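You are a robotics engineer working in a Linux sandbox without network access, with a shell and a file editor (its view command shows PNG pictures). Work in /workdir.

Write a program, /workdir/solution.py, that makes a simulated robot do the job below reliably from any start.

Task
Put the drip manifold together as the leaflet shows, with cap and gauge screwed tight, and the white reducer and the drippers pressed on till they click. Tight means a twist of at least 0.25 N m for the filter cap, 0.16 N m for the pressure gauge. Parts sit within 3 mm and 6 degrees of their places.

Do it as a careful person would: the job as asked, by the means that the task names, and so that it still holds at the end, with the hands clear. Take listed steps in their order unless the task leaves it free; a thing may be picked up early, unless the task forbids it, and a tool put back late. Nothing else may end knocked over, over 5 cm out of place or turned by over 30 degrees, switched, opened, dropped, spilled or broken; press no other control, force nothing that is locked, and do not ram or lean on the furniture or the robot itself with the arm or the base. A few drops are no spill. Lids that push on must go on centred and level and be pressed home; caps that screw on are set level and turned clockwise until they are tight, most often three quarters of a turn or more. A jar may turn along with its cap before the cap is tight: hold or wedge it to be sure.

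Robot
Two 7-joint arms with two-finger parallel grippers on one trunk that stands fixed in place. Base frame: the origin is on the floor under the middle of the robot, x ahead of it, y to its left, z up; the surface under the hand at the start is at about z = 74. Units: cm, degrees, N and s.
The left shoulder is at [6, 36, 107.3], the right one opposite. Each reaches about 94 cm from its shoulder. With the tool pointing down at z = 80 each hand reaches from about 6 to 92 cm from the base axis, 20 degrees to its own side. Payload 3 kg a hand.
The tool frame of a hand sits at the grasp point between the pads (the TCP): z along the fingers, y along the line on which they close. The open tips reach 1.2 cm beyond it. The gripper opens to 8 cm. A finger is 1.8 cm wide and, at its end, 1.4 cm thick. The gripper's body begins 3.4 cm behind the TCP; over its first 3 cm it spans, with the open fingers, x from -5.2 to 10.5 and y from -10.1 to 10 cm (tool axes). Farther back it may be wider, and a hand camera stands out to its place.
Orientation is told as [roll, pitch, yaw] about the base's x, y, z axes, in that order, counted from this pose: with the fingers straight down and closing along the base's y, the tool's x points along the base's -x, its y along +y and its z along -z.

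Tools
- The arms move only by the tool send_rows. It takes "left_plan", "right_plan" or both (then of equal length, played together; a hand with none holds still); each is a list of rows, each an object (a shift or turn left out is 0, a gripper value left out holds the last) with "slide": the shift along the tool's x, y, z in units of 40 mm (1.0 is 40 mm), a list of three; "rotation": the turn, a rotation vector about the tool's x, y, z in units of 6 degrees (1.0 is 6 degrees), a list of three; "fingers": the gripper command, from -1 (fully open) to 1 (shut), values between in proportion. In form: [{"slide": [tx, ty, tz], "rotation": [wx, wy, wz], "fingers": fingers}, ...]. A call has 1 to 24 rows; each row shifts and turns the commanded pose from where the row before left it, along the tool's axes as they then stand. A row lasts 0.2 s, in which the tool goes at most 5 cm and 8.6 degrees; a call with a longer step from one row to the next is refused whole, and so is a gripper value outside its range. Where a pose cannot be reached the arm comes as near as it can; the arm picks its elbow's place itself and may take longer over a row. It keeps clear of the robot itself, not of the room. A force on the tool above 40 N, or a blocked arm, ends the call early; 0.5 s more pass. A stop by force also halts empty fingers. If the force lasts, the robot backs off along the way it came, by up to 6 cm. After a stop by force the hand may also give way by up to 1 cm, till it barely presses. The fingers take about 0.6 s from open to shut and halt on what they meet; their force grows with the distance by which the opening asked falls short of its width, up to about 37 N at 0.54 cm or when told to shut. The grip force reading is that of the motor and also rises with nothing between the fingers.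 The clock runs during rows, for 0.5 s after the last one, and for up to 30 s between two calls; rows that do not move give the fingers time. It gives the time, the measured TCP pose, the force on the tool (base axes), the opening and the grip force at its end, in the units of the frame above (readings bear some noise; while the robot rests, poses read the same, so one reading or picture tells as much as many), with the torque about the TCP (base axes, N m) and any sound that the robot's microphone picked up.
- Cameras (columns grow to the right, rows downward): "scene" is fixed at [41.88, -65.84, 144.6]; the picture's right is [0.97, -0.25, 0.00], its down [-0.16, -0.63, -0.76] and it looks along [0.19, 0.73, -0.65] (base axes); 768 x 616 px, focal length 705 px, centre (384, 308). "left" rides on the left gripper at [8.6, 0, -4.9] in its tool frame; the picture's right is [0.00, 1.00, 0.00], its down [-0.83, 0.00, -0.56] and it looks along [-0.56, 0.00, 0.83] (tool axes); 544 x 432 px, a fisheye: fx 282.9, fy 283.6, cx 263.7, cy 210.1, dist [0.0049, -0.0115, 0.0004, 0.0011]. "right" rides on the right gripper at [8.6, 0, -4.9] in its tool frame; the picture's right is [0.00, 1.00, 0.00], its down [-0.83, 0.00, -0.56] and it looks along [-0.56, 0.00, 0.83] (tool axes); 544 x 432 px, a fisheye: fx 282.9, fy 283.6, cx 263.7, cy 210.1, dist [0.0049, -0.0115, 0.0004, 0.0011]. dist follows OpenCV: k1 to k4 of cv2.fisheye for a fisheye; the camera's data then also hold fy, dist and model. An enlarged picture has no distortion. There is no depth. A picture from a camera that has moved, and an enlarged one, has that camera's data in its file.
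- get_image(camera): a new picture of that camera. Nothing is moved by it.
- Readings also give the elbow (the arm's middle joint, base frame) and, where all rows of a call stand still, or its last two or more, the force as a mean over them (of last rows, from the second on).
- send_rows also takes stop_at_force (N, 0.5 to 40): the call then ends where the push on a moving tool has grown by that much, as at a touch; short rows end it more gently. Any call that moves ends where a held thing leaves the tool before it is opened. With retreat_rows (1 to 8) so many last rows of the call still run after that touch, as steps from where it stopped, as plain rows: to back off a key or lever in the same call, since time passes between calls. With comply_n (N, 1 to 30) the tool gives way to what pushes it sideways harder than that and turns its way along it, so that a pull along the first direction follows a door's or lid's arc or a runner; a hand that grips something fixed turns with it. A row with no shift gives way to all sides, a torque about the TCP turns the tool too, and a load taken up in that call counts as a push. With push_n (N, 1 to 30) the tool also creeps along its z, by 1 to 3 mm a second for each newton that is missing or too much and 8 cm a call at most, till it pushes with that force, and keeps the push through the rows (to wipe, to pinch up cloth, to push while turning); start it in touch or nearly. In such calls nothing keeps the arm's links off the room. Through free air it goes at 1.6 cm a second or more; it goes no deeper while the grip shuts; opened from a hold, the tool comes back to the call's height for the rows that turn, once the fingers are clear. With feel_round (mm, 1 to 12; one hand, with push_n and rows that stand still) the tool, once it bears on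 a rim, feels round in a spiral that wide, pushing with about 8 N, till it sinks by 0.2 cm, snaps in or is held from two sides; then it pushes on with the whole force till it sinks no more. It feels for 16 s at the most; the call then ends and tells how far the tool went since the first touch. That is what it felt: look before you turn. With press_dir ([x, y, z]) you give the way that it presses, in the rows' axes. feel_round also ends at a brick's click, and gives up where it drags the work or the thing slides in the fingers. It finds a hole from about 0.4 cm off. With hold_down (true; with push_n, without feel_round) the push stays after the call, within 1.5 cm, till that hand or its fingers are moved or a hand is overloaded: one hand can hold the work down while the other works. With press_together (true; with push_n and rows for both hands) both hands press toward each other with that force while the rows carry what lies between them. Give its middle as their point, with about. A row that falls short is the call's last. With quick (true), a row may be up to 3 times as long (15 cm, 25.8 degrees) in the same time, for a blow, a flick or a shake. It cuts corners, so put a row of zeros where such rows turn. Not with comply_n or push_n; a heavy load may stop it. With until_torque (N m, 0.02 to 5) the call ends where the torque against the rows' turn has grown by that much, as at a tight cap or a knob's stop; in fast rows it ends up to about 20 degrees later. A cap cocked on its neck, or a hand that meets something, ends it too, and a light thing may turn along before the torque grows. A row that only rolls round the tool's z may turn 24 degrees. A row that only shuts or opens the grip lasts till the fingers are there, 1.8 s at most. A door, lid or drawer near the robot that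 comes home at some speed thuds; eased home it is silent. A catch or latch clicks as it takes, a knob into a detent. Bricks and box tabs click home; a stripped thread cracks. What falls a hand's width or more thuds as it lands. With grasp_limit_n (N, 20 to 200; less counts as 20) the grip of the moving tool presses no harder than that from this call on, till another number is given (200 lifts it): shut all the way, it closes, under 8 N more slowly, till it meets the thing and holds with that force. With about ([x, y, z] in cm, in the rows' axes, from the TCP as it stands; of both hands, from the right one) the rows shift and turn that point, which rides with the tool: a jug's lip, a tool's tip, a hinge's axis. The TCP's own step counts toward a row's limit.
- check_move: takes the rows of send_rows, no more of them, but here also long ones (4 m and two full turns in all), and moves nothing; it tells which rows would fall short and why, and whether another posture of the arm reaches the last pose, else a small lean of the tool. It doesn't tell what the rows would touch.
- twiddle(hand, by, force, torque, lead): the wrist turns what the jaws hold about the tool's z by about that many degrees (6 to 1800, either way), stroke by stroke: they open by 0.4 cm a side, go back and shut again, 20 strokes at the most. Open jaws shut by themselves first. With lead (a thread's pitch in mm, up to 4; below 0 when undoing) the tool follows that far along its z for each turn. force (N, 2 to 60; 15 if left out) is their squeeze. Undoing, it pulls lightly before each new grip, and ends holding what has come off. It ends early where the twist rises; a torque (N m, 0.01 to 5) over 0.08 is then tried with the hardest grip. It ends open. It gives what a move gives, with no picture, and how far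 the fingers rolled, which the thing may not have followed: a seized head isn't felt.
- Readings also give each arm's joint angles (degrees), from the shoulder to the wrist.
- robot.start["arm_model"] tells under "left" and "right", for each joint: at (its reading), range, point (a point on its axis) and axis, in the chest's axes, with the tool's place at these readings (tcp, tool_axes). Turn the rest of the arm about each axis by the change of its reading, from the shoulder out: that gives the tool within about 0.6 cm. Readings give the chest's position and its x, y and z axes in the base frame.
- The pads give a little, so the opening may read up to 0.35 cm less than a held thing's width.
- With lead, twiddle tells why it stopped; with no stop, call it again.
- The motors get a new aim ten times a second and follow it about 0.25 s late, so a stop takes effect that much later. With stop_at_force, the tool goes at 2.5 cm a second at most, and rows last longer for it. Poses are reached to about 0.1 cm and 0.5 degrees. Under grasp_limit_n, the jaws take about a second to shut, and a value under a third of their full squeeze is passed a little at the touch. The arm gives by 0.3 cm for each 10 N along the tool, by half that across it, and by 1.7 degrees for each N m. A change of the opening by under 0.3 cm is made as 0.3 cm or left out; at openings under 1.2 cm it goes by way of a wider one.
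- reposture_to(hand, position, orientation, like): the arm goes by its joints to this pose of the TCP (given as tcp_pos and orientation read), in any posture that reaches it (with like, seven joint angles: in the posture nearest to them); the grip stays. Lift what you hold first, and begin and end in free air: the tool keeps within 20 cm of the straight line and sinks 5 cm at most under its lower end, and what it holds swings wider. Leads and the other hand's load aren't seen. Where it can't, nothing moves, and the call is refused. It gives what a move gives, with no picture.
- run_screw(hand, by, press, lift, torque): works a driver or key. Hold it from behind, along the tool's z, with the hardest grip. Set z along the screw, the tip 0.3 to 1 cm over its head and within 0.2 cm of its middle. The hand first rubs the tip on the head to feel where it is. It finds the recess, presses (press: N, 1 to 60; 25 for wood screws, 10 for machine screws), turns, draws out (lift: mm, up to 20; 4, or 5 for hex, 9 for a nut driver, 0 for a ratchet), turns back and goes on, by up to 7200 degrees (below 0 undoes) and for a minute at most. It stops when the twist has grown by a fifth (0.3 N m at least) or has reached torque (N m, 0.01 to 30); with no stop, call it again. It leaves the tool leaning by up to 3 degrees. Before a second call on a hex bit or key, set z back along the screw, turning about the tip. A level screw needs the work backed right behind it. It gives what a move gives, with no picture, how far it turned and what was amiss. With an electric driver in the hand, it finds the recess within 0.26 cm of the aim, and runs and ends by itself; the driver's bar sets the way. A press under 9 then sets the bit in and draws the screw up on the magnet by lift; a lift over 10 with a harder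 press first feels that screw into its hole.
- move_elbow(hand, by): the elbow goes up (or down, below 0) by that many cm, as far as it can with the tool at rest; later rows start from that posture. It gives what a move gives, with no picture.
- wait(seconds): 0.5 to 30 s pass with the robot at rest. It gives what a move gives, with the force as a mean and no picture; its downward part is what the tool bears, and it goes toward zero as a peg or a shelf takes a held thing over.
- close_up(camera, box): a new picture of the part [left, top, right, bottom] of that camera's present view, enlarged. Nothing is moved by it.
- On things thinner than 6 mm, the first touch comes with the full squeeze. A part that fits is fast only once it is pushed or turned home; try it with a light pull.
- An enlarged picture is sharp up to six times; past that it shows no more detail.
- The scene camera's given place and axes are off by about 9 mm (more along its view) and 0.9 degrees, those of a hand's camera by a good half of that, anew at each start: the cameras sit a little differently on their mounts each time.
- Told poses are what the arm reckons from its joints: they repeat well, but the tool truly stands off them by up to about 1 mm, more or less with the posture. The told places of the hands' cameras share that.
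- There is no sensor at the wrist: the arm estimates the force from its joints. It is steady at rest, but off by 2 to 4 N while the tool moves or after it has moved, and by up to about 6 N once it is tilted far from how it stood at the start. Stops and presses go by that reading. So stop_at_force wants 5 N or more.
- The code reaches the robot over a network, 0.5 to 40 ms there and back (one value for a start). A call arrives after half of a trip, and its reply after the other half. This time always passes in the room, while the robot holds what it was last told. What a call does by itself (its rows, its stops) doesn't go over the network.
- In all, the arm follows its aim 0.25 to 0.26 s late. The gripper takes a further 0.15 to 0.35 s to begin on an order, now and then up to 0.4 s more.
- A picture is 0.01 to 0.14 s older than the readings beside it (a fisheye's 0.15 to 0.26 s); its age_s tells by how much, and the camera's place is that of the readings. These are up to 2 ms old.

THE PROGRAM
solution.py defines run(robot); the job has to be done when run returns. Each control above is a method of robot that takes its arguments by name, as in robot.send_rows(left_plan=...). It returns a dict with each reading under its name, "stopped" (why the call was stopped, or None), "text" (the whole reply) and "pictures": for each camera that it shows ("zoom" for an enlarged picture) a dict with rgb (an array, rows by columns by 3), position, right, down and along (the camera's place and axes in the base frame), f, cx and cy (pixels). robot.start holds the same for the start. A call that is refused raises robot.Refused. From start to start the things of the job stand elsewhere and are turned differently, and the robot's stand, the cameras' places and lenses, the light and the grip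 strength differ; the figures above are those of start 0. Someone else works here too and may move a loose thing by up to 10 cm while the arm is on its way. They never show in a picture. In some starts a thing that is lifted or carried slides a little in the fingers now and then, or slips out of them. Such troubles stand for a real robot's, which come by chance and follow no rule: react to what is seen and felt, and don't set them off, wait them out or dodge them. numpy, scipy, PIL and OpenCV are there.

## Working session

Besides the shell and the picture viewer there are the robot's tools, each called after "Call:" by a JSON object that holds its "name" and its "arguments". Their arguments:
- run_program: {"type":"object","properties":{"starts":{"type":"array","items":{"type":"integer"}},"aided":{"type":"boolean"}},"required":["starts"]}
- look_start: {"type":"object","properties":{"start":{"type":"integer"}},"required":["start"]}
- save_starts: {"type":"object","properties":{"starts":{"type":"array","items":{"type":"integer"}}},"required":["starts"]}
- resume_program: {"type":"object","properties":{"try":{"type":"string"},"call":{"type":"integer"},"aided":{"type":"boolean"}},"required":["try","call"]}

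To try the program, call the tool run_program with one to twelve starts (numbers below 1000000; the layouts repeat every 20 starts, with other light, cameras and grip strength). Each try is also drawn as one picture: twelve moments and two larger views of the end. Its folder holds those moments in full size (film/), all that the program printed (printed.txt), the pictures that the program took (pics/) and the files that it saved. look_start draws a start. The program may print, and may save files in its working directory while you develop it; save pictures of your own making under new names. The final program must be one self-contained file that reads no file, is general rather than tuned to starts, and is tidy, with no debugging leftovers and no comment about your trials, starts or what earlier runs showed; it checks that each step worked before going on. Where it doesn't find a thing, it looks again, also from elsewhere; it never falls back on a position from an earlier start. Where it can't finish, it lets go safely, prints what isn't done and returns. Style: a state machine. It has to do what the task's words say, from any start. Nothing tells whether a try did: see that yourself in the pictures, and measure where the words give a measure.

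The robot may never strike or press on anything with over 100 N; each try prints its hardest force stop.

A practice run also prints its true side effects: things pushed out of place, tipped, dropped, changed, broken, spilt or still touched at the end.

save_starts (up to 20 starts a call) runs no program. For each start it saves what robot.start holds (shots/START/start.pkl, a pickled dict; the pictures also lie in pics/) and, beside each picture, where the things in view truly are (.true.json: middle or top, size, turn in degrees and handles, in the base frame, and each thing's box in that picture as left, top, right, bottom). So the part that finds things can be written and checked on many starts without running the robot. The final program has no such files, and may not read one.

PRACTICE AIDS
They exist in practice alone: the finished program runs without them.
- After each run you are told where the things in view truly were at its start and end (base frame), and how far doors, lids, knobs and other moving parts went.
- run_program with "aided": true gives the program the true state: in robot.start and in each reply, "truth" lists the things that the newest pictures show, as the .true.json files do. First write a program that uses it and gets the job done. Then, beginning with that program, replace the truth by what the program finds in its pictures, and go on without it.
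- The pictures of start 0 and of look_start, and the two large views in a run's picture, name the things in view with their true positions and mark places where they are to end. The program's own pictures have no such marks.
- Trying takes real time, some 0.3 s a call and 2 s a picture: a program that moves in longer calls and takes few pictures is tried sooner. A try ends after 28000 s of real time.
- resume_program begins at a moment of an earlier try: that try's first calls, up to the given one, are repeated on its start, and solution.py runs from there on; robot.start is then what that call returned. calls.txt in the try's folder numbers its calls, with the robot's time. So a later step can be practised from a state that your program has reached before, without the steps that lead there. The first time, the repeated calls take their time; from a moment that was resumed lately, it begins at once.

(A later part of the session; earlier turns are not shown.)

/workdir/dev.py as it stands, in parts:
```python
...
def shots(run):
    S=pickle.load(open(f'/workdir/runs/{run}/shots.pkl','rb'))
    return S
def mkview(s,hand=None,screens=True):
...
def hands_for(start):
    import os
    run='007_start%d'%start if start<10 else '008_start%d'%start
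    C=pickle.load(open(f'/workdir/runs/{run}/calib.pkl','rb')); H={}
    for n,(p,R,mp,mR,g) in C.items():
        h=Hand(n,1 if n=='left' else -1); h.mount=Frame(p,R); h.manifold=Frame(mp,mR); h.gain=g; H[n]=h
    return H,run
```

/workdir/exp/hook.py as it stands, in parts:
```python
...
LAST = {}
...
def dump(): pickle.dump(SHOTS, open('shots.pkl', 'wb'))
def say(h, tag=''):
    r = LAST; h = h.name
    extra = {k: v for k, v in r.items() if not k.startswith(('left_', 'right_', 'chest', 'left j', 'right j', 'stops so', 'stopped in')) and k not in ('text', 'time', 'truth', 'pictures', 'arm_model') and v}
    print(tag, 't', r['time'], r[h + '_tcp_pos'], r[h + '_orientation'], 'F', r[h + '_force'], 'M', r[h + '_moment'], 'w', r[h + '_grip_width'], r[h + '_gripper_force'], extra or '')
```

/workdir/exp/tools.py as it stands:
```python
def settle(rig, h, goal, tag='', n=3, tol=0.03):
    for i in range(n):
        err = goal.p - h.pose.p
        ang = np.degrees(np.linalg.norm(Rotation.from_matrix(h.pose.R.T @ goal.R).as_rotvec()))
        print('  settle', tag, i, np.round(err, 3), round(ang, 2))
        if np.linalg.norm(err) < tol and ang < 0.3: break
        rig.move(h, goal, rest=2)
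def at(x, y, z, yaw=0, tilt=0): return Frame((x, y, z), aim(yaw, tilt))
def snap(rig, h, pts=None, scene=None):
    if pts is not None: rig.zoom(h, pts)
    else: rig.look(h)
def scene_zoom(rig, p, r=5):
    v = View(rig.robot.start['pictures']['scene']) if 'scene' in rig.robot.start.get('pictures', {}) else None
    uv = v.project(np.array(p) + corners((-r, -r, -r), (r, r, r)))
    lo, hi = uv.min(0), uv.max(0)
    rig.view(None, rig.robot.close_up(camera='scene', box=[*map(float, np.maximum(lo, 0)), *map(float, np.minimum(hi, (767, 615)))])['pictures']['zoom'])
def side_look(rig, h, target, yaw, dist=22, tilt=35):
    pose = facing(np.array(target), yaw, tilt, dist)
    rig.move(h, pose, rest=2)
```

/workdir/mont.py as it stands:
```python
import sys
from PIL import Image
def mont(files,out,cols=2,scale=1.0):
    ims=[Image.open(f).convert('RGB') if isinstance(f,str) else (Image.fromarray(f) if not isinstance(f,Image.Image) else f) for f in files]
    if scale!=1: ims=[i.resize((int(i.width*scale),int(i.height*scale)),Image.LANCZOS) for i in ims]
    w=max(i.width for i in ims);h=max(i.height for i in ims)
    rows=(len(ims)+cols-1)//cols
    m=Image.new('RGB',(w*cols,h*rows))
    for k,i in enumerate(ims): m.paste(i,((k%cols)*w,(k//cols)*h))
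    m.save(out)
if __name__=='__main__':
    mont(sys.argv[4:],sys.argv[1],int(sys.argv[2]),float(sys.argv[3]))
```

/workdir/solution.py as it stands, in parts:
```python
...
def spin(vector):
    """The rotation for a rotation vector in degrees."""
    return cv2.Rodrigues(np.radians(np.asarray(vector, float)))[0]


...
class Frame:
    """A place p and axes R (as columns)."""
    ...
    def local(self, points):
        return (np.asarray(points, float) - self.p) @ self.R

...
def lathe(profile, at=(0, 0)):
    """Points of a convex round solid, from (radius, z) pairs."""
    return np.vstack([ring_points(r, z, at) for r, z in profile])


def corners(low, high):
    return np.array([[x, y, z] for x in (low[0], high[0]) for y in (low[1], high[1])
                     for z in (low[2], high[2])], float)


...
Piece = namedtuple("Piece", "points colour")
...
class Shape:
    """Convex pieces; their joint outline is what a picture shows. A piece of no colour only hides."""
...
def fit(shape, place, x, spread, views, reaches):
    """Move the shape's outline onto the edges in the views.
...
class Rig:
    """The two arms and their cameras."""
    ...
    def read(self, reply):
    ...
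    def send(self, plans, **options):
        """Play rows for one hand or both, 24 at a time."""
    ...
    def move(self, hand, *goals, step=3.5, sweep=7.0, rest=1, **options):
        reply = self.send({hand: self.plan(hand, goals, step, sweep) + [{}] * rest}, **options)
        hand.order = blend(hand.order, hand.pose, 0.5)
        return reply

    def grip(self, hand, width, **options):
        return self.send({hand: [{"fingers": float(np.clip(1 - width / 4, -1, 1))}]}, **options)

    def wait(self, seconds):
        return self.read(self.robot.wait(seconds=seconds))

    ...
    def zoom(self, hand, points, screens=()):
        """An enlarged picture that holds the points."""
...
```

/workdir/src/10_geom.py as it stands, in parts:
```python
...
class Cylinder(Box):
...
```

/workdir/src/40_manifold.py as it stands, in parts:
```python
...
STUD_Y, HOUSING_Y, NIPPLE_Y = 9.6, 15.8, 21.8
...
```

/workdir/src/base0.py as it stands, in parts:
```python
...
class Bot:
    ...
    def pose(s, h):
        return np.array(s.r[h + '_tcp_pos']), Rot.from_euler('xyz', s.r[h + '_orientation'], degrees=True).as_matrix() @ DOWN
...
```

Call:
{"name": "run_program", "arguments": {"starts": [10,17], "aided": true}}

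```text
start 10: the program ran to its end; ended at 67 s after 40 calls; force stops 0; side effects: none; picture: runs/016_start10/film.png
truly, at the start (base frame, cm): mesh filter middle [58.3, 2.4, 77.0], turned 87.0 degrees; rubber seal middle [58.0, 37.2, 76.2], turned -90.0 degrees; filter cap middle [45.6, 33.7, 75.9], turned -139.0 degrees; pressure gauge middle [57.7, 21.1, 75.6], turned -39.0 degrees; pressure reducer middle [74.2, 40.6, 75.5], turned -111.0 degrees; dripper middle [49.8, 11.6, 75.0], turned 142.0 degrees; dripper middle [55.2, 10.5, 75.0], turned -5.0 degrees; dripper middle [76.2, 0.0, 75.0], turned 90.0 degrees; dripper middle [67.6, -27.3, 75.0], turned -117.0 degrees; dripper middle [73.4, -10.4, 75.0], turned 139.0 degrees; dripper middle [56.0, -29.4, 75.0], turned -155.0 degrees; leaflet middle [89.7, 13.2, 87.3], turned -87.0 degrees
truly, at the end (base frame, cm): mesh filter middle [69.0, 17.0, 81.0], turned 87.0 degrees; rubber seal middle [51.1, 34.2, 74.2], turned -89.0 degrees; filter cap middle [45.6, 33.7, 75.9], turned -139.0 degrees; pressure gauge middle [57.7, 21.1, 75.6], turned -39.0 degrees; pressure reducer middle [74.2, 40.6, 75.5], turned -111.0 degrees; dripper middle [49.8, 11.6, 75.0], turned 142.0 degrees; dripper middle [55.2, 10.5, 75.0], turned -5.0 degrees; dripper middle [76.2, 0.0, 75.0], turned 90.0 degrees; dripper middle [67.6, -27.3, 75.0], turned -117.0 degrees; dripper middle [73.4, -10.4, 75.0], turned 139.0 degrees; dripper middle [56.0, -29.4, 75.0], turned -155.0 degrees; leaflet middle [89.7, 13.2, 87.3], turned -87.0 degrees
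grip [57.98, 37.1, 76.9] w 4.94 18.4  
lift [57.99, 37.14, 77.7] w 2.39 10.7  
wait [57.98, 37.14, 77.71] w 2.29 17.2  
up [50.94, 34.26, 75.99] w 2.29 17.7  
down [51.02, 34.21, 75.41] w 2.29 17.8  
4.3 [51.01, 34.21, 75.41] w 4.34 0.7  
wait [51.02, 34.21, 75.41] w 4.32 0.1  
lift [51.02, 34.24, 76.08] w 4.29 0.2  
carry [51.03, 34.22, 76.96] w 4.29 0.1  
down [51.03, 34.21, 75.69] w 4.29 0.3  
open [51.01, 34.2, 75.7] w 6.01 0.1  
4.3 [51.02, 34.2, 75.71] w 4.29 0.0  
wait [51.02, 34.2, 75.71] w 4.29 0.1  
shut [51.02, 34.2, 75.71] w 0.0 14.3  
wait [51.02, 34.2, 75.71] w 0.0 15.5  
carry [69.05, 17.02, 87.52] w 0.0 15.2  
down [68.97, 17.01, 85.24] w 0.0 14.9  
open [68.97, 17.02, 85.24] w 5.33 0.1

start 17: the program ran to its end; ended at 67 s after 40 calls; force stops 1, the hardest at 40 N; side effects: none; picture: runs/016_start17/film.png
truly, at the start (base frame, cm): mesh filter middle [58.4, 14.2, 77.0], turned 146.0 degrees; rubber seal middle [58.0, 37.2, 76.2], turned -90.0 degrees; filter cap middle [80.7, 41.1, 75.9], turned -25.0 degrees; pressure gauge middle [62.7, 45.7, 75.6], turned -165.0 degrees; pressure reducer middle [71.2, 30.9, 75.5], turned 84.0 degrees; dripper middle [53.5, 11.1, 75.0], turned 155.0 degrees; dripper middle [59.3, -20.8, 75.0], turned 78.0 degrees; dripper middle [45.3, -18.9, 75.0], turned -95.0 degrees; dripper middle [56.5, -14.7, 75.0], turned 79.0 degrees; dripper middle [58.0, -2.8, 75.0], turned -26.0 degrees; dripper middle [41.6, 7.8, 75.0], turned 173.0 degrees
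truly, at the end (base frame, cm): mesh filter middle [69.0, 16.9, 81.0], turned 146.0 degrees; rubber seal middle [50.9, 34.2, 74.2], turned -101.0 degrees; filter cap middle [80.7, 41.1, 75.9], turned -25.0 degrees; pressure gauge middle [62.7, 45.7, 75.6], turned -165.0 degrees; pressure reducer middle [71.2, 30.9, 75.5], turned 84.0 degrees; dripper middle [53.5, 11.1, 75.0], turned 155.0 degrees; dripper middle [59.3, -20.8, 75.0], turned 78.0 degrees; dripper middle [45.3, -18.9, 75.0], turned -95.0 degrees; dripper middle [56.5, -14.7, 75.0], turned 79.0 degrees; dripper middle [58.0, -2.8, 75.0], turned -26.0 degrees; dripper middle [41.6, 7.8, 75.0], turned 173.0 degrees; leaflet middle [92.9, 9.5, 87.3], turned -103.0 degrees
grip [57.98, 37.17, 76.95] w 4.92 21.4  
lift [58.04, 37.09, 77.64] w 2.68 4.2 stopped in row 6 (left hand): the force on the tool passed its limit a 
wait [58.02, 37.12, 77.7] w 2.29 18.7  
up [50.99, 34.23, 75.94] w 2.29 18.4  
down [50.99, 34.25, 75.34] w 2.3 18.5  
4.3 [50.98, 34.23, 75.23] w 4.31 0.7  
wait [50.98, 34.24, 75.23] w 4.33 1.3  
lift [51.01, 34.25, 76.05] w 4.3 0.0  
carry [50.91, 34.19, 76.99] w 4.3 0.1  
down [51.02, 34.24, 75.68] w 4.29 0.1  
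open [51.02, 34.23, 75.69] w 6.0 0.1  
4.3 [51.02, 34.24, 75.69] w 4.2 0.1  
wait [51.02, 34.24, 75.69] w 4.2 0.0  
shut [51.02, 34.24, 75.7] w 0.0 0.1  
wait [51.02, 34.24, 75.7] w 0.0 0.2  
carry [69.02, 16.99, 87.53] w 0.0 0.0  
down [69.03, 17.0, 85.23] w 0.0 0.1  
open [69.03, 17.0, 85.25] w 5.31 0.1
```

```bash
cd /workdir
cat > exp/e4.py <<'E'
def run(robot):
    rig = Rig(robot); L, R = rig.hands
    try: go(rig, L, R)
    finally: dump()
def brief(tag, r): print(tag, r['left_tcp_pos'][2], 'w', r['left_grip_width'], r['left_gripper_force'], (r['stopped'] or '')[:80], r.get('heard', ''))
def go(rig, L, R):
    T = {t['name']: t['centre'] for t in rig.robot.start['truth']}
    F, S = T['mesh filter'][:2], T['rubber seal'][:2]
    H = np.array([69.0, S[1] - 20.16, 74.0])
    rig.move(R, R.park)
    sz = lambda: scene_zoom(rig, H + (0, 0, 8), 3.5)
    own = lambda: L.pose(corners((-3, -4, -0.5), (3, 4, 5)))
    rig.move(L, at(*F, 90)); rig.grip(L, 5)
    rig.move(L, at(*F, 80.0), rest=2)
    r = rig.grip(L, 0, grasp_limit_n=20)
    rig.move(L, at(*F, 92), at(H[0], H[1], 89.5), rest=2)
    r = rig.move(L, at(H[0], H[1], 84.1), step=0.5, rest=2, stop_at_force=6)
    rig.grip(L, 6.0)
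    rig.move(L, at(H[0], H[1], 92), at(*S, 80))
    for i, (z, step) in enumerate([(76.95, 0.8), (77.05, 0.8), (77.05, 0.25), (76.95, 0.1), (77.12, 0.25), (77.0, 0.4)]):
        rig.move(L, at(*S, 79)); rig.move(L, at(*S, z), rest=2)
        rig.grip(L, 0, grasp_limit_n=20); print(z, step, L.pose.p[2], end=' ')
        r = rig.send({L: [{'slide': [0, 0, -step / 4]}] * round(0.8 / step) + [{}] * 4}); brief('', r); rig.zoom(L, own())
        if i < 5: rig.grip(L, 6.0); rig.wait(0.5)
    brief('carry', rig.move(L, at(*S, 88), at(H[0], H[1], 88), step=2.5))
    brief('down', rig.move(L, at(H[0], H[1], 85.05), step=0.5, rest=2)); rig.zoom(L, own()); sz()
    brief('open', rig.grip(L, 5.3)); rig.wait(0.5); rig.zoom(L, own()); sz()
E
cat src/[1-4]*.py exp/hook.py exp/tools.py exp/e4.py > solution.py
```

```text
(no output)
```

Call:
{"name": "run_program", "arguments": {"starts": [10,17], "aided": true}}

```text
start 10: the program ran to its end; ended at 77 s after 57 calls; force stops 1, the hardest at 40 N; side effects: none; picture: runs/017_start10/film.png
truly, at the start (base frame, cm): mesh filter middle [58.3, 2.4, 77.0], turned 87.0 degrees; rubber seal middle [58.0, 37.2, 76.2], turned -90.0 degrees; filter cap middle [45.6, 33.7, 75.9], turned -139.0 degrees; pressure gauge middle [57.7, 21.1, 75.6], turned -39.0 degrees; pressure reducer middle [74.2, 40.6, 75.5], turned -111.0 degrees; dripper middle [49.8, 11.6, 75.0], turned 142.0 degrees; dripper middle [55.2, 10.5, 75.0], turned -5.0 degrees; dripper middle [76.2, 0.0, 75.0], turned 90.0 degrees; dripper middle [67.6, -27.3, 75.0], turned -117.0 degrees; dripper middle [73.4, -10.4, 75.0], turned 139.0 degrees; dripper middle [56.0, -29.4, 75.0], turned -155.0 degrees; leaflet middle [89.7, 13.2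, 87.3], turned -87.0 degrees
truly, at the end (base frame, cm): mesh filter middle [69.0, 17.0, 81.0], turned 87.0 degrees; rubber seal middle [69.0, 17.2, 81.8], turned -70.0 degrees; filter cap middle [45.6, 33.7, 75.9], turned -139.0 degrees; pressure gauge middle [57.7, 21.1, 75.6], turned -39.0 degrees; pressure reducer middle [74.2, 40.6, 75.5], turned -111.0 degrees; dripper middle [49.8, 11.6, 75.0], turned 142.0 degrees; dripper middle [55.2, 10.5, 75.0], turned -5.0 degrees; dripper middle [76.2, 0.0, 75.0], turned 90.0 degrees; dripper middle [67.6, -27.3, 75.0], turned -117.0 degrees; dripper middle [73.4, -10.4, 75.0], turned 139.0 degrees; dripper middle [56.0, -29.4, 75.0], turned -155.0 degrees; leaflet middle [89.7, 13.2, 87.3], turned -87.0 degrees
76.95 0.8 76.96  77.78 w 2.31 0.0 stopped in row 5 (left hand): the held thing left the tool; the commanded pose i 
77.05 0.8 77.09  77.85 w 2.37 11.2 stopped in row 5 (left hand): the held thing left the tool; the commanded pose i 
77.05 0.25 77.09  77.8 w 2.29 18.4  
76.95 0.1 76.95  77.09 w 4.76 22.9 stopped in row 3 (left hand): the force on the tool passed its limit at 40 N (th 
77.12 0.25 77.11  77.89 w 2.26 18.1  
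77.0 0.4 77.01  77.84 w 2.26 17.7  
carry 88.03 w 2.26 16.9  
down 85.52 w 2.26 17.8  
open 85.52 w 5.25 0.0

start 17: the program ran to its end; ended at 90 s after 58 calls; force stops 1, the hardest at 41 N; side effects: dm filter is still touched; picture: runs/017_start17/film.png
truly, at the start (base frame, cm): mesh filter middle [58.4, 14.2, 77.0], turned 146.0 degrees; rubber seal middle [58.0, 37.2, 76.2], turned -90.0 degrees; filter cap middle [80.7, 41.1, 75.9], turned -25.0 degrees; pressure gauge middle [62.7, 45.7, 75.6], turned -165.0 degrees; pressure reducer middle [71.2, 30.9, 75.5], turned 84.0 degrees; dripper middle [53.5, 11.1, 75.0], turned 155.0 degrees; dripper middle [59.3, -20.8, 75.0], turned 78.0 degrees; dripper middle [45.3, -18.9, 75.0], turned -95.0 degrees; dripper middle [56.5, -14.7, 75.0], turned 79.0 degrees; dripper middle [58.0, -2.8, 75.0], turned -26.0 degrees; dripper middle [41.6, 7.8, 75.0], turned 173.0 degrees
truly, at the end (base frame, cm): mesh filter middle [69.0, 16.9, 81.1], turned 137.0 degrees; rubber seal middle [58.1, 35.9, 76.1], turned -96.0 degrees; filter cap middle [80.7, 41.1, 75.9], turned -25.0 degrees; pressure gauge middle [62.7, 45.7, 75.6], turned -165.0 degrees; pressure reducer middle [71.2, 30.9, 75.5], turned 84.0 degrees; dripper middle [53.5, 11.1, 75.0], turned 155.0 degrees; dripper middle [59.3, -20.8, 75.0], turned 78.0 degrees; dripper middle [45.3, -18.9, 75.0], turned -95.0 degrees; dripper middle [56.5, -14.7, 75.0], turned 79.0 degrees; dripper middle [58.0, -2.8, 75.0], turned -26.0 degrees; dripper middle [41.6, 7.8, 75.0], turned 173.0 degrees; leaflet middle [92.9, 9.5, 87.3], turned -103.0 degrees
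76.95 0.8 76.97  77.76 w 2.39 0.1 stopped in row 5 (left hand): the held thing left the tool; the commanded pose i 
77.05 0.8 77.05  77.09 w 4.39 19.7  
77.05 0.25 76.99  77.04 w 4.39 20.4  
76.95 0.1 76.99  77.08 w 4.39 20.5  
77.12 0.25 77.06  77.15 w 4.39 20.4  
77.0 0.4 76.96  76.99 w 4.39 19.5  
carry 81.67 w 3.88 0.0 stopped in row 4 (left hand): the held thing left the tool; the commanded pose i 
down 84.83 w 0.0 29.5 stopped in row 24 (left hand): the force on the tool passed its limit at 41 N (t 
open 84.93 w 4.81 0.1
```

```bash
cd /workdir && python3 mont.py v/a.png 5 0.5 $(ls runs/017_start10/pics/*zoom.png) $(ls runs/017_start17/pics/*zoom.png | head -3)
```

```text
(no output)
```

View /workdir/v/a.png

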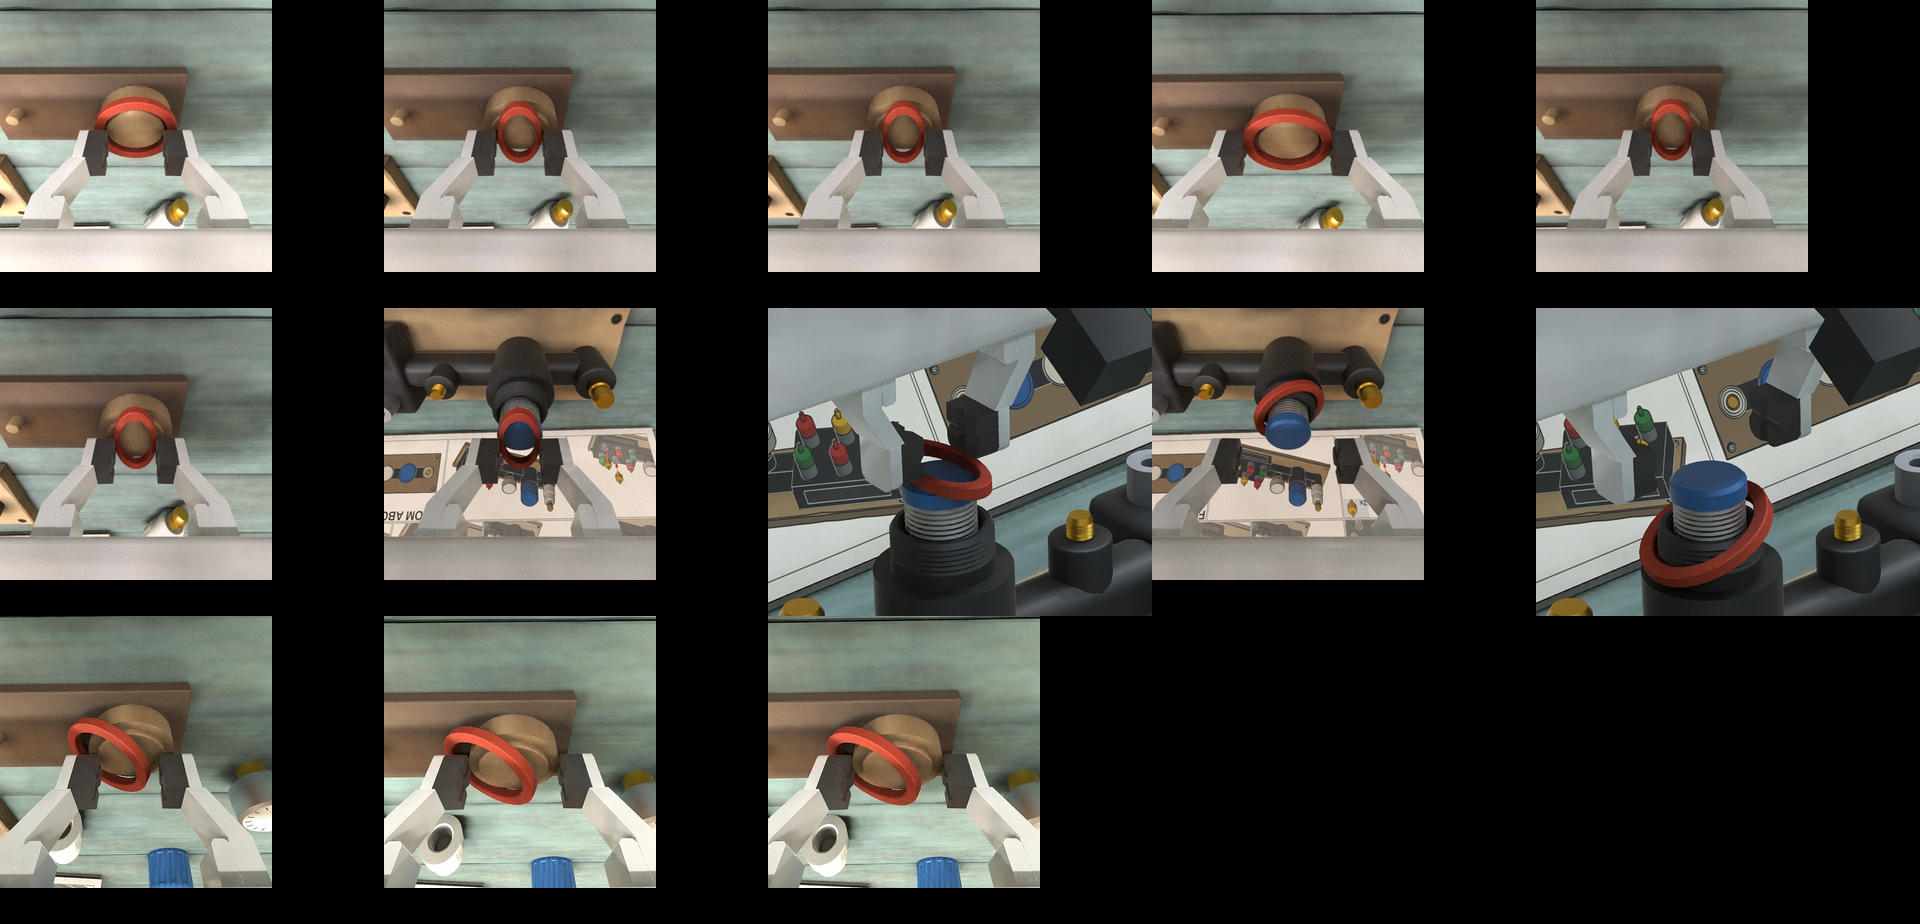

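```bash
cd /workdir
cat > mk.py <<'E'
import sys,pickle,glob
# mk.py exp_file : builds solution.py with saved calibrations keyed on the start pose
import json
cal={}
for s in range(20):
    run='007_start%d'%s if s<10 else '008_start%d'%s
    C=pickle.load(open(f'/workdir/runs/{run}/calib.pkl','rb'))
    st=pickle.load(open(f'/workdir/shots/{s}/start.pkl','rb'))
    cal[round(st['pictures']['scene']['f'],2),round(st['pictures']['scene']['position'][0],1)]=(s,{n:[x.tolist() for x in v] for n,v in C.items()})
src=''.join(open(f).read() for f in sorted(glob.glob('/workdir/src/[1-4]*.py'))+['exp/hook.py','exp/tools.py',sys.argv[1]])
src+='\nCAL=%r\n'%cal+'''
def load_cal(rig):
    p=rig.robot.start['pictures']['scene']; s,C=CAL[round(p['f'],2),round(p['position'][0],1)]
    for h in rig.hands:
        a=C[h.name]; h.mount=Frame(a[0],a[1]); h.manifold=Frame(a[2],a[3]); h.gain=np.array(a[4])
    return s
'''
open('/workdir/solution.py','w').write(src); print(len(cal))
E
cat > exp/e4.py <<'E'
def run(robot):
    rig = Rig(robot); L, R = rig.hands
    try: go(rig, L, R)
    finally: dump()
RING = Shape([Piece(lathe([(2.475, -.225), (2.475, .225)]), 'red')])
def inhand(rig, L, tag, r):
    v = rig.zoom(L, L.pose(corners((-3, -4, -1), (3, 4, 3))))
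    sy = min(1, L.width / 4.95)
    pl = lambda x, v: L.mount.local((RING.points * (1, sy, 1)) @ spin((x[3], x[4], 0)).T + x[:3])
    fs = [fit(RING, pl, (0, 0, z, 0, 0), (.3, .1, .5, 10, 10), [v], (.5, .4, .3, .2, .1, .05)) for z in (-0.3, 0.5, 1.2, 2.0)]
    f = max(fs, key=lambda f: f.support)
    print(tag, 't', r['time'], 'z', L.pose.p[2], 'w', L.width, r['left_gripper_force'], f.x, round(f.support, 2), (r['stopped'] or '')[28:60])
def go(rig, L, R):
    load_cal(rig)
    T = {t['name']: t['centre'] for t in rig.robot.start['truth']}
    S = T['rubber seal'][:2]
    rig.move(R, R.park); rig.grip(L, 6.0); rig.move(L, at(*S, 80))
    for z, w, shut in [(76.1, 4.85, 0), (76.5, 4.85, 0), (76.1, 4.75, 0), (76.1, 4.85, 1), (76.5, 4.8, 1)]:
        rig.move(L, at(*S, 79)); rig.move(L, at(*S, z), rest=2)
        inhand(rig, L, 'grip %s %s' % (z, w), rig.grip(L, w))
        inhand(rig, L, '  lift', rig.move(L, at(*S, 77.7), step=0.4))
        if shut: inhand(rig, L, '  shut', rig.grip(L, 0, grasp_limit_n=20))
        inhand(rig, L, '  wait', rig.wait(1)); inhand(rig, L, '  wait', rig.wait(4))
        if not shut: rig.move(L, at(*S, 77.0), step=0.4, stop_at_force=5)
        rig.grip(L, 6.0)
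E
python3 mk.py exp/e4.py
```

```text
20
```

Call:
{"name": "run_program", "arguments": {"starts": [17,10], "aided": true}}

```text
start 17: the program ran to its end; ended at 73 s after 65 calls; force stops 1, the hardest at 40 N; side effects: none; picture: runs/018_start17/film.png
truly, at the start (base frame, cm): mesh filter middle [58.4, 14.2, 77.0], turned 146.0 degrees; rubber seal middle [58.0, 37.2, 76.2], turned -90.0 degrees; filter cap middle [80.7, 41.1, 75.9], turned -25.0 degrees; pressure gauge middle [62.7, 45.7, 75.6], turned -165.0 degrees; pressure reducer middle [71.2, 30.9, 75.5], turned 84.0 degrees; dripper middle [53.5, 11.1, 75.0], turned 155.0 degrees; dripper middle [59.3, -20.8, 75.0], turned 78.0 degrees; dripper middle [45.3, -18.9, 75.0], turned -95.0 degrees; dripper middle [56.5, -14.7, 75.0], turned 79.0 degrees; dripper middle [58.0, -2.8, 75.0], turned -26.0 degrees; dripper middle [41.6, 7.8, 75.0], turned 173.0 degrees
truly, at the end (base frame, cm): mesh filter middle [58.4, 14.2, 77.0], turned 146.0 degrees; rubber seal middle [58.0, 37.2, 76.2], turned -89.0 degrees; filter cap middle [80.7, 41.1, 75.9], turned -25.0 degrees; pressure gauge middle [62.7, 45.7, 75.6], turned -165.0 degrees; pressure reducer middle [71.2, 30.9, 75.5], turned 84.0 degrees; dripper middle [53.5, 11.1, 75.0], turned 155.0 degrees; dripper middle [59.3, -20.8, 75.0], turned 78.0 degrees; dripper middle [45.3, -18.9, 75.0], turned -95.0 degrees; dripper middle [56.5, -14.7, 75.0], turned 79.0 degrees; dripper middle [58.0, -2.8, 75.0], turned -26.0 degrees; dripper middle [41.6, 7.8, 75.0], turned 173.0 degrees; leaflet middle [92.9, 9.5, 87.3], turned -103.0 degrees
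grip 76.1 4.85 t 10.9 z 76.12 w 4.93 4.9 [-0.06 -0.01 -0.12 -0.75  0.16] 0.91 
  lift t 11.8 z 76.61 w 4.83 1.5 [-0.07 -0.    0.15 -0.19  0.22] 0.99 : the held thing left the tool; 
  wait t 13.4 z 76.57 w 4.96 5.9 [-0.02 -0.    0.31  0.03  0.39] 0.95 
  wait t 18.0 z 76.57 w 4.96 5.5 [-0.02 -0.01  0.3   0.03  0.44] 0.92 
grip 76.5 4.85 t 22.9 z 76.51 w 4.94 4.2 [ 0.03 -0.    0.24 -0.41  0.57] 0.96 
  lift t 24.1 z 77.25 w 4.86 0.5 [-0.05  0.    0.57 -0.27 -0.13] 0.99 : the held thing left the tool; 
  wait t 25.6 z 77.25 w 4.88 1.7 [-0.01  0.    0.99 -0.25  0.32] 0.97 
  wait t 30.2 z 77.25 w 4.96 4.6 [ 0.01  0.    0.98 -0.2   0.43] 0.96 
grip 76.1 4.75 t 35.1 z 76.01 w 4.96 7.9 [-0.08  0.   -0.28  1.31  0.44] 0.93 
  lift t 37.8 z 77.73 w 3.81 1.2 [-0.09  0.01  1.2  -0.32 -0.16] 0.99 : the held thing left the tool; 
  wait t 39.3 z 77.73 w 4.75 0.1 [ 0.21  0.04  1.28 -0.25  1.97] 1.0 
  wait t 43.9 z 77.73 w 4.75 0.0 [ 0.21  0.03  1.28 -0.23  1.97] 1.0 
grip 76.1 4.85 t 49.2 z 76.09 w 4.96 4.5 [-0.07 -0.   -0.11  0.01  0.4 ] 0.93 
  lift t 51.6 z 77.71 w 4.87 1.2 [-0.08  0.    0.53 -0.28  0.42] 1.0 
  shut t 52.6 z 77.71 w 3.38 0.2 [1.03 0.06 0.63 1.49 6.42] 0.48 : the held thing left the tool; 
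  wait t 54.2 z 77.71 w 0.0 28.1 [-0.  -0.  -0.3  0.   0. ] 0.0 
  wait t 58.7 z 77.71 w 0.0 27.4 [-0.   -0.   -0.3   0.4   0.03] 0.0 
grip 76.5 4.8 t 64.0 z 76.49 w 4.95 8.2 [0.02 0.01 0.23 0.57 0.53] 0.97 
  lift t 65.1 z 77.14 w 4.77 1.1 [-0.02  0.    0.58 -0.27  0.3 ] 0.99 : the held thing left the tool; 
  shut t 66.1 z 77.13 w 4.86 23.1 [0.07 0.01 0.83 0.05 0.87] 0.97 
  wait t 67.6 z 77.13 w 4.9 20.9 [0.04 0.01 0.85 0.04 0.66] 0.97 
  wait t 72.2 z 77.13 w 4.9 21.3 [ 0.11  0.02  0.79 -0.45  0.97] 0.97

start 10: the program ran to its end; ended at 74 s after 65 calls; force stops 1, the hardest at 40 N; side effects: none; picture: runs/018_start10/film.png
truly, at the start (base frame, cm): mesh filter middle [58.3, 2.4, 77.0], turned 87.0 degrees; rubber seal middle [58.0, 37.2, 76.2], turned -90.0 degrees; filter cap middle [45.6, 33.7, 75.9], turned -139.0 degrees; pressure gauge middle [57.7, 21.1, 75.6], turned -39.0 degrees; pressure reducer middle [74.2, 40.6, 75.5], turned -111.0 degrees; dripper middle [49.8, 11.6, 75.0], turned 142.0 degrees; dripper middle [55.2, 10.5, 75.0], turned -5.0 degrees; dripper middle [76.2, 0.0, 75.0], turned 90.0 degrees; dripper middle [67.6, -27.3, 75.0], turned -117.0 degrees; dripper middle [73.4, -10.4, 75.0], turned 139.0 degrees; dripper middle [56.0, -29.4, 75.0], turned -155.0 degrees; leaflet middle [89.7, 13.2, 87.3], turned -87.0 degrees
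truly, at the end (base frame, cm): mesh filter middle [58.3, 2.4, 77.0], turned 87.0 degrees; rubber seal middle [58.2, 37.2, 76.2], turned -89.0 degrees; filter cap middle [45.6, 33.7, 75.9], turned -139.0 degrees; pressure gauge middle [57.7, 21.1, 75.6], turned -39.0 degrees; pressure reducer middle [74.2, 40.6, 75.5], turned -111.0 degrees; dripper middle [49.8, 11.6, 75.0], turned 142.0 degrees; dripper middle [55.2, 10.5, 75.0], turned -5.0 degrees; dripper middle [76.2, 0.0, 75.0], turned 90.0 degrees; dripper middle [67.6, -27.3, 75.0], turned -117.0 degrees; dripper middle [73.4, -10.4, 75.0], turned 139.0 degrees; dripper middle [56.0, -29.4, 75.0], turned -155.0 degrees; leaflet middle [89.7, 13.2, 87.3], turned -87.0 degrees
grip 76.1 4.85 t 9.7 z 76.04 w 4.99 3.5 [-0.04  0.   -0.26  1.36  0.23] 0.87 
  lift t 10.8 z 76.66 w 4.84 0.8 [-0.17  0.    0.13  0.88 -0.67] 0.99 : the held thing left the tool; 
  wait t 12.4 z 76.65 w 4.97 4.7 [-0.05 -0.    0.36  1.06  0.2 ] 0.93 
  wait t 17.0 z 76.65 w 4.97 4.2 [-0.04 -0.    0.35  1.12  0.25] 0.95 
grip 76.5 4.85 t 22.1 z 76.5 w 4.99 3.3 [-0.18  0.    0.28  0.02  0.14] 0.9 
  lift t 24.4 z 77.71 w 4.86 0.9 [-0.21  0.02  0.89 -0.28 -0.12] 1.0 
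  wait t 26.0 z 77.71 w 4.84 0.1 [-0.04  0.01  1.37  0.02  1.08] 1.0 
  wait t 30.6 z 77.7 w 4.84 0.0 [ 0.01  0.01  1.32 -0.01  1.43] 1.0 
grip 76.1 4.75 t 35.3 z 76.07 w 4.94 4.6 [-0.23  0.   -0.21 -2.34  0.28] 0.92 
  lift t 36.5 z 76.85 w 4.76 1.2 [-0.25  0.01  0.19 -1.47  0.26] 0.97 : the held thing left the tool; 
  wait t 38.1 z 76.86 w 4.97 5.5 [-0.23  0.01  0.6  -1.    0.36] 0.98 
  wait t 42.8 z 76.86 w 4.99 6.2 [-0.22  0.02  0.59 -0.99  0.42] 0.95 
grip 76.1 4.85 t 48.1 z 76.1 w 4.97 2.8 [-0.28  0.01 -0.1   0.98  0.05] 0.93 
  lift t 49.5 z 77.14 w 4.86 1.1 [-0.26  0.01  0.32  1.61  0.31] 1.0 : the held thing left the tool; 
  shut t 50.9 z 77.12 w 4.81 23.4 [-0.17  0.    0.84  0.07  1.14] 0.98 
  wait t 52.5 z 77.12 w 4.89 22.9 [-0.12  0.01  0.8   0.03  1.55] 1.0 
  wait t 57.2 z 77.12 w 4.89 22.9 [-0.1   0.01  0.78 -0.18  1.62] 1.0 
grip 76.5 4.8 t 61.6 z 76.49 w 4.97 3.8 [-0.18 -0.    0.24  1.38  0.15] 0.96 
  lift t 63.8 z 77.69 w 4.81 0.2 [-0.11  0.01  1.37  1.49  1.08] 1.0 
  shut t 66.0 z 77.71 w 0.0 0.0 [ 0.   0.  -0.3  0.   0. ] 0.0 
  wait t 67.7 z 77.71 w 0.0 0.1 [-0.   0.  -0.3  0.   0. ] 0.0 
  wait t 72.3 z 77.71 w 0.0 0.1 [ 0.   -0.   -0.3   0.02 -0.  ] 0.0
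```

```bash
cd /workdir
cat > t6.py <<'E'
from dev import *
RING = Shape([Piece(lathe([(2.475, -.225), (2.475, .225)]), 'red')])
for run in sys.argv[1:]:
  H,_=hands_for(int(run.split('start')[1])); L=H['left']
  for i,s in enumerate(shots(run)):
    if s['cam']!='left' or s.get('model')=='fisheye': continue
    v=mkview(s,L,True); w=v.widths['left']
    if w>4.7 or w<2: continue
    sy=min(1,(w+.03)/4.95)
    pl = lambda x, v: L.mount.local((RING.points * (1, sy, 1)) @ spin((x[3], x[4], 0)).T + x[:3])
    fs = [fit(RING, pl, (0, 0, z, 0, 0), (.3, .1, .5, 10, 10), [v], (.5, .4, .3, .2, .1, .05)) for z in (-0.3, 0.5, 1.2, 2.0)]
    f = max(fs, key=lambda f: f.support)
    print(run,i,v.tool.p[2],w,f.x,round(f.support,2),round(f.error,2), 'world z',round(v.tool.p[2]-f.x[2],2))
E
python3 t6.py 012_start10 012_start16 012_start17 014_start17 015_start10 016_start10 016_start17 017_start10
```

```text
012_start10 0 79.01 2.29 [0.239 0.    1.129 0.169 1.913] 1.0 0.32 world z 77.88
012_start16 0 79.07 2.24 [-0.051 -0.     1.138 -1.423  1.923] 1.0 0.28 world z 77.93
012_start17 0 79.02 2.25 [-0.113  0.023  1.053  3.057  1.839] 1.0 0.26 world z 77.97
014_start17 0 77.66 2.29 [ 0.173  0.014  1.026 -0.959  1.163] 1.0 0.3 world z 76.63
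014_start17 2 77.66 4.04 [-0.027  0.001  1.278 -2.192 -2.25 ] 1.0 0.4 world z 76.38
014_start17 3 77.7 4.33 [0.809 0.069 0.832 0.03  5.374] 0.94 0.49 world z 76.87
014_start17 4 77.7 4.64 [ 0.432  0.02   1.139 -0.012  3.027] 0.99 0.45 world z 76.56
014_start17 6 77.65 3.45 [0.172 0.012 1.068 0.924 0.878] 1.0 0.42 world z 76.58
015_start10 0 77.53 4.19 [-0.156  0.01   1.206 -3.176  0.586] 1.0 0.36 world z 76.32
015_start10 1 86.99 4.13 [-0.017 -0.024  0.967 12.969  2.5  ] 0.09 0.65 world z 86.02
015_start10 3 83.09 4.13 [  0.211  -0.035   2.077 -10.219  10.655] 0.14 0.61 world z 81.01
016_start10 0 77.71 2.29 [0.122 0.02  1.112 0.152 0.922] 1.0 0.28 world z 76.6
016_start10 1 75.41 4.32 [ 0.058  0.     0.033 -0.539  5.752] 0.0 9.0 world z 75.38
016_start10 2 76.08 4.29 [0.102 0.016 1.486 0.387 9.38 ] 0.37 0.35 world z 74.59
016_start10 3 76.96 4.29 [0.631 0.121 1.983 2.409 8.017] 0.44 0.39 world z 74.98
016_start10 4 75.71 4.29 [0.016 0.024 1.025 2.168 9.745] 0.28 0.17 world z 74.69
016_start17 0 77.7 2.29 [0.184 0.009 0.974 3.639 1.431] 1.0 0.25 world z 76.73
016_start17 1 75.23 4.33 [ 0.046  0.003  0.991 -0.138  0.33 ] 0.99 0.31 world z 74.24
016_start17 2 76.05 4.3 [ 0.958  0.059  1.054 -0.017  6.449] 0.99 0.49 world z 75.0
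016_start17 3 76.99 4.3 [0.881 0.079 1.873 0.481 7.059] 1.0 0.43 world z 75.12
016_start17 4 75.69 4.2 [1.093 0.087 0.635 0.376 6.908] 0.85 0.47 world z 75.06
017_start10 0 77.78 2.31 [ 0.2    0.007  1.456 -0.103  0.918] 0.25 0.77 world z 76.32
017_start10 1 77.85 2.37 [ 0.089  0.005  1.235 -0.18   0.873] 1.0 0.24 world z 76.62
017_start10 2 77.8 2.29 [0.147 0.007 1.186 2.655 0.785] 1.0 0.27 world z 76.61
017_start10 4 77.89 2.26 [ 0.368  0.001  1.168 -1.191  2.17 ] 1.0 0.4 world z 76.72
017_start10 5 77.84 2.26 [ 0.453 -0.009  1.064 -1.765  2.161] 1.0 0.44 world z 76.78
017_start10 6 85.52 2.26 [ 0.426 -0.006  1.081 -3.045  2.943] 1.0 0.5 world z 84.44
```

```bash
cd /workdir
cat > exp/e4.py <<'E'
def run(robot):
    rig = Rig(robot); L, R = rig.hands
    try: go(rig, L, R)
    finally: dump()
RING = Shape([Piece(lathe([(2.475, -.225), (2.475, .225)]), 'red')])
def inhand(rig, L):
    v = rig.zoom(L, L.pose(corners((-3, -3, -1), (3, 3, 3))))
    sy = (L.width + .03) / 4.95
    pl = lambda x, v: L.mount.local((RING.points * (1, sy, 1)) @ spin((x[3], x[4], 0)).T + x[:3])
    f = fit(RING, pl, (0, 0, 1.05, 0, 0), (.3, .1, .2, 10, 10), [v], (.5, .4, .3, .2, .1, .05))
    print('inhand', L.width, f.x, round(f.support, 2)); return f.x
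def onneck(rig, L, H, z, tag):
    v = rig.zoom(L, H + corners((-3, -3, 6), (3, 3, 10.5)), [Cylinder(Frame(H), 1.2, 8, 10)])
    pl = lambda x, v: v.camera.local((RING.points * (1, x[5], 1)) @ spin((x[3], x[4], 0)).T + x[:3] + H)
    fs = [fit(RING, pl, (0, 0, k, 0, 0, min(1, L.width / 4.95)), (.3, .3, .3, 10, 10, .05), [v], (.5, .4, .3, .2, .1, .05)) for k in z]
    f = max(fs, key=lambda f: f.support)
    print(tag, L.pose.p - H, L.width, LAST['left_gripper_force'], 'ring', f.x, round(f.support, 2)); return f.x
def go(rig, L, R):
    load_cal(rig)
    T = {t['name']: t['centre'] for t in rig.robot.start['truth']}
    F, S = T['mesh filter'][:2], T['rubber seal'][:2]
    H = L.manifold((0, HOUSING_Y, 0)); H[2] = 74
    rig.move(R, R.park)
    sz = lambda: scene_zoom(rig, H + (0, 0, 8), 3.5)
    rig.move(L, at(*F, 90)); rig.grip(L, 5)
    rig.move(L, at(*F, 80.0), rest=2)
    r = rig.grip(L, 0, grasp_limit_n=20)
    rig.move(L, at(*F, 92), at(H[0], H[1], 89.5), rest=2); rig.move(L, at(H[0], H[1], 89))
    r = rig.move(L, at(H[0], H[1], 84.1), step=0.5, rest=2, stop_at_force=6)
    rig.grip(L, 6.0)
    rig.move(L, at(H[0], H[1], 92), at(*S, 90), at(*S, 79)); rig.move(L, at(*S, 77.02), rest=2)
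    rig.grip(L, 0, grasp_limit_n=20)
    d = 77.66 - L.pose.p[2]
    r = rig.send({L: [{'slide': [0, 0, -d / 8]}] * 2 + [{}] * 4}); rig.wait(0.5); say(L, 'lift')
    rig.move(L, at(*S, 88), at(H[0], H[1], 88), step=2.5, rest=2)
    x = inhand(rig, L)
    X, Y = H[0] + x[0], H[1] - x[1]
    rig.move(L, at(X, Y, 84.0 + 0.225 + x[2] + 0.03), step=0.7, rest=2); onneck(rig, L, H, [10.25], 'top')
    rig.grip(L, 3.2); onneck(rig, L, H, [10.25], '3.2')
    rig.move(L, at(X, Y, 83.7), step=0.5); onneck(rig, L, H, [10.25], 'lowered'); sz()
    rig.grip(L, 4.1); onneck(rig, L, H, [10, 9.2, 8.3], '4.1')
    rig.move(L, at(X, Y, 82.5), step=0.4); rig.wait(2); x = onneck(rig, L, H, [9.2, 8.3], 'neck'); sz()
    rig.grip(L, 5.3); rig.wait(0.5); onneck(rig, L, H, [8.3, 7.5, 6.7], 'open'); sz()
    rig.move(L, at(X, Y, 88)); onneck(rig, L, H, [8.3, 7.5, 6.7], 'up')
E
python3 mk.py exp/e4.py
```

```text
20
```

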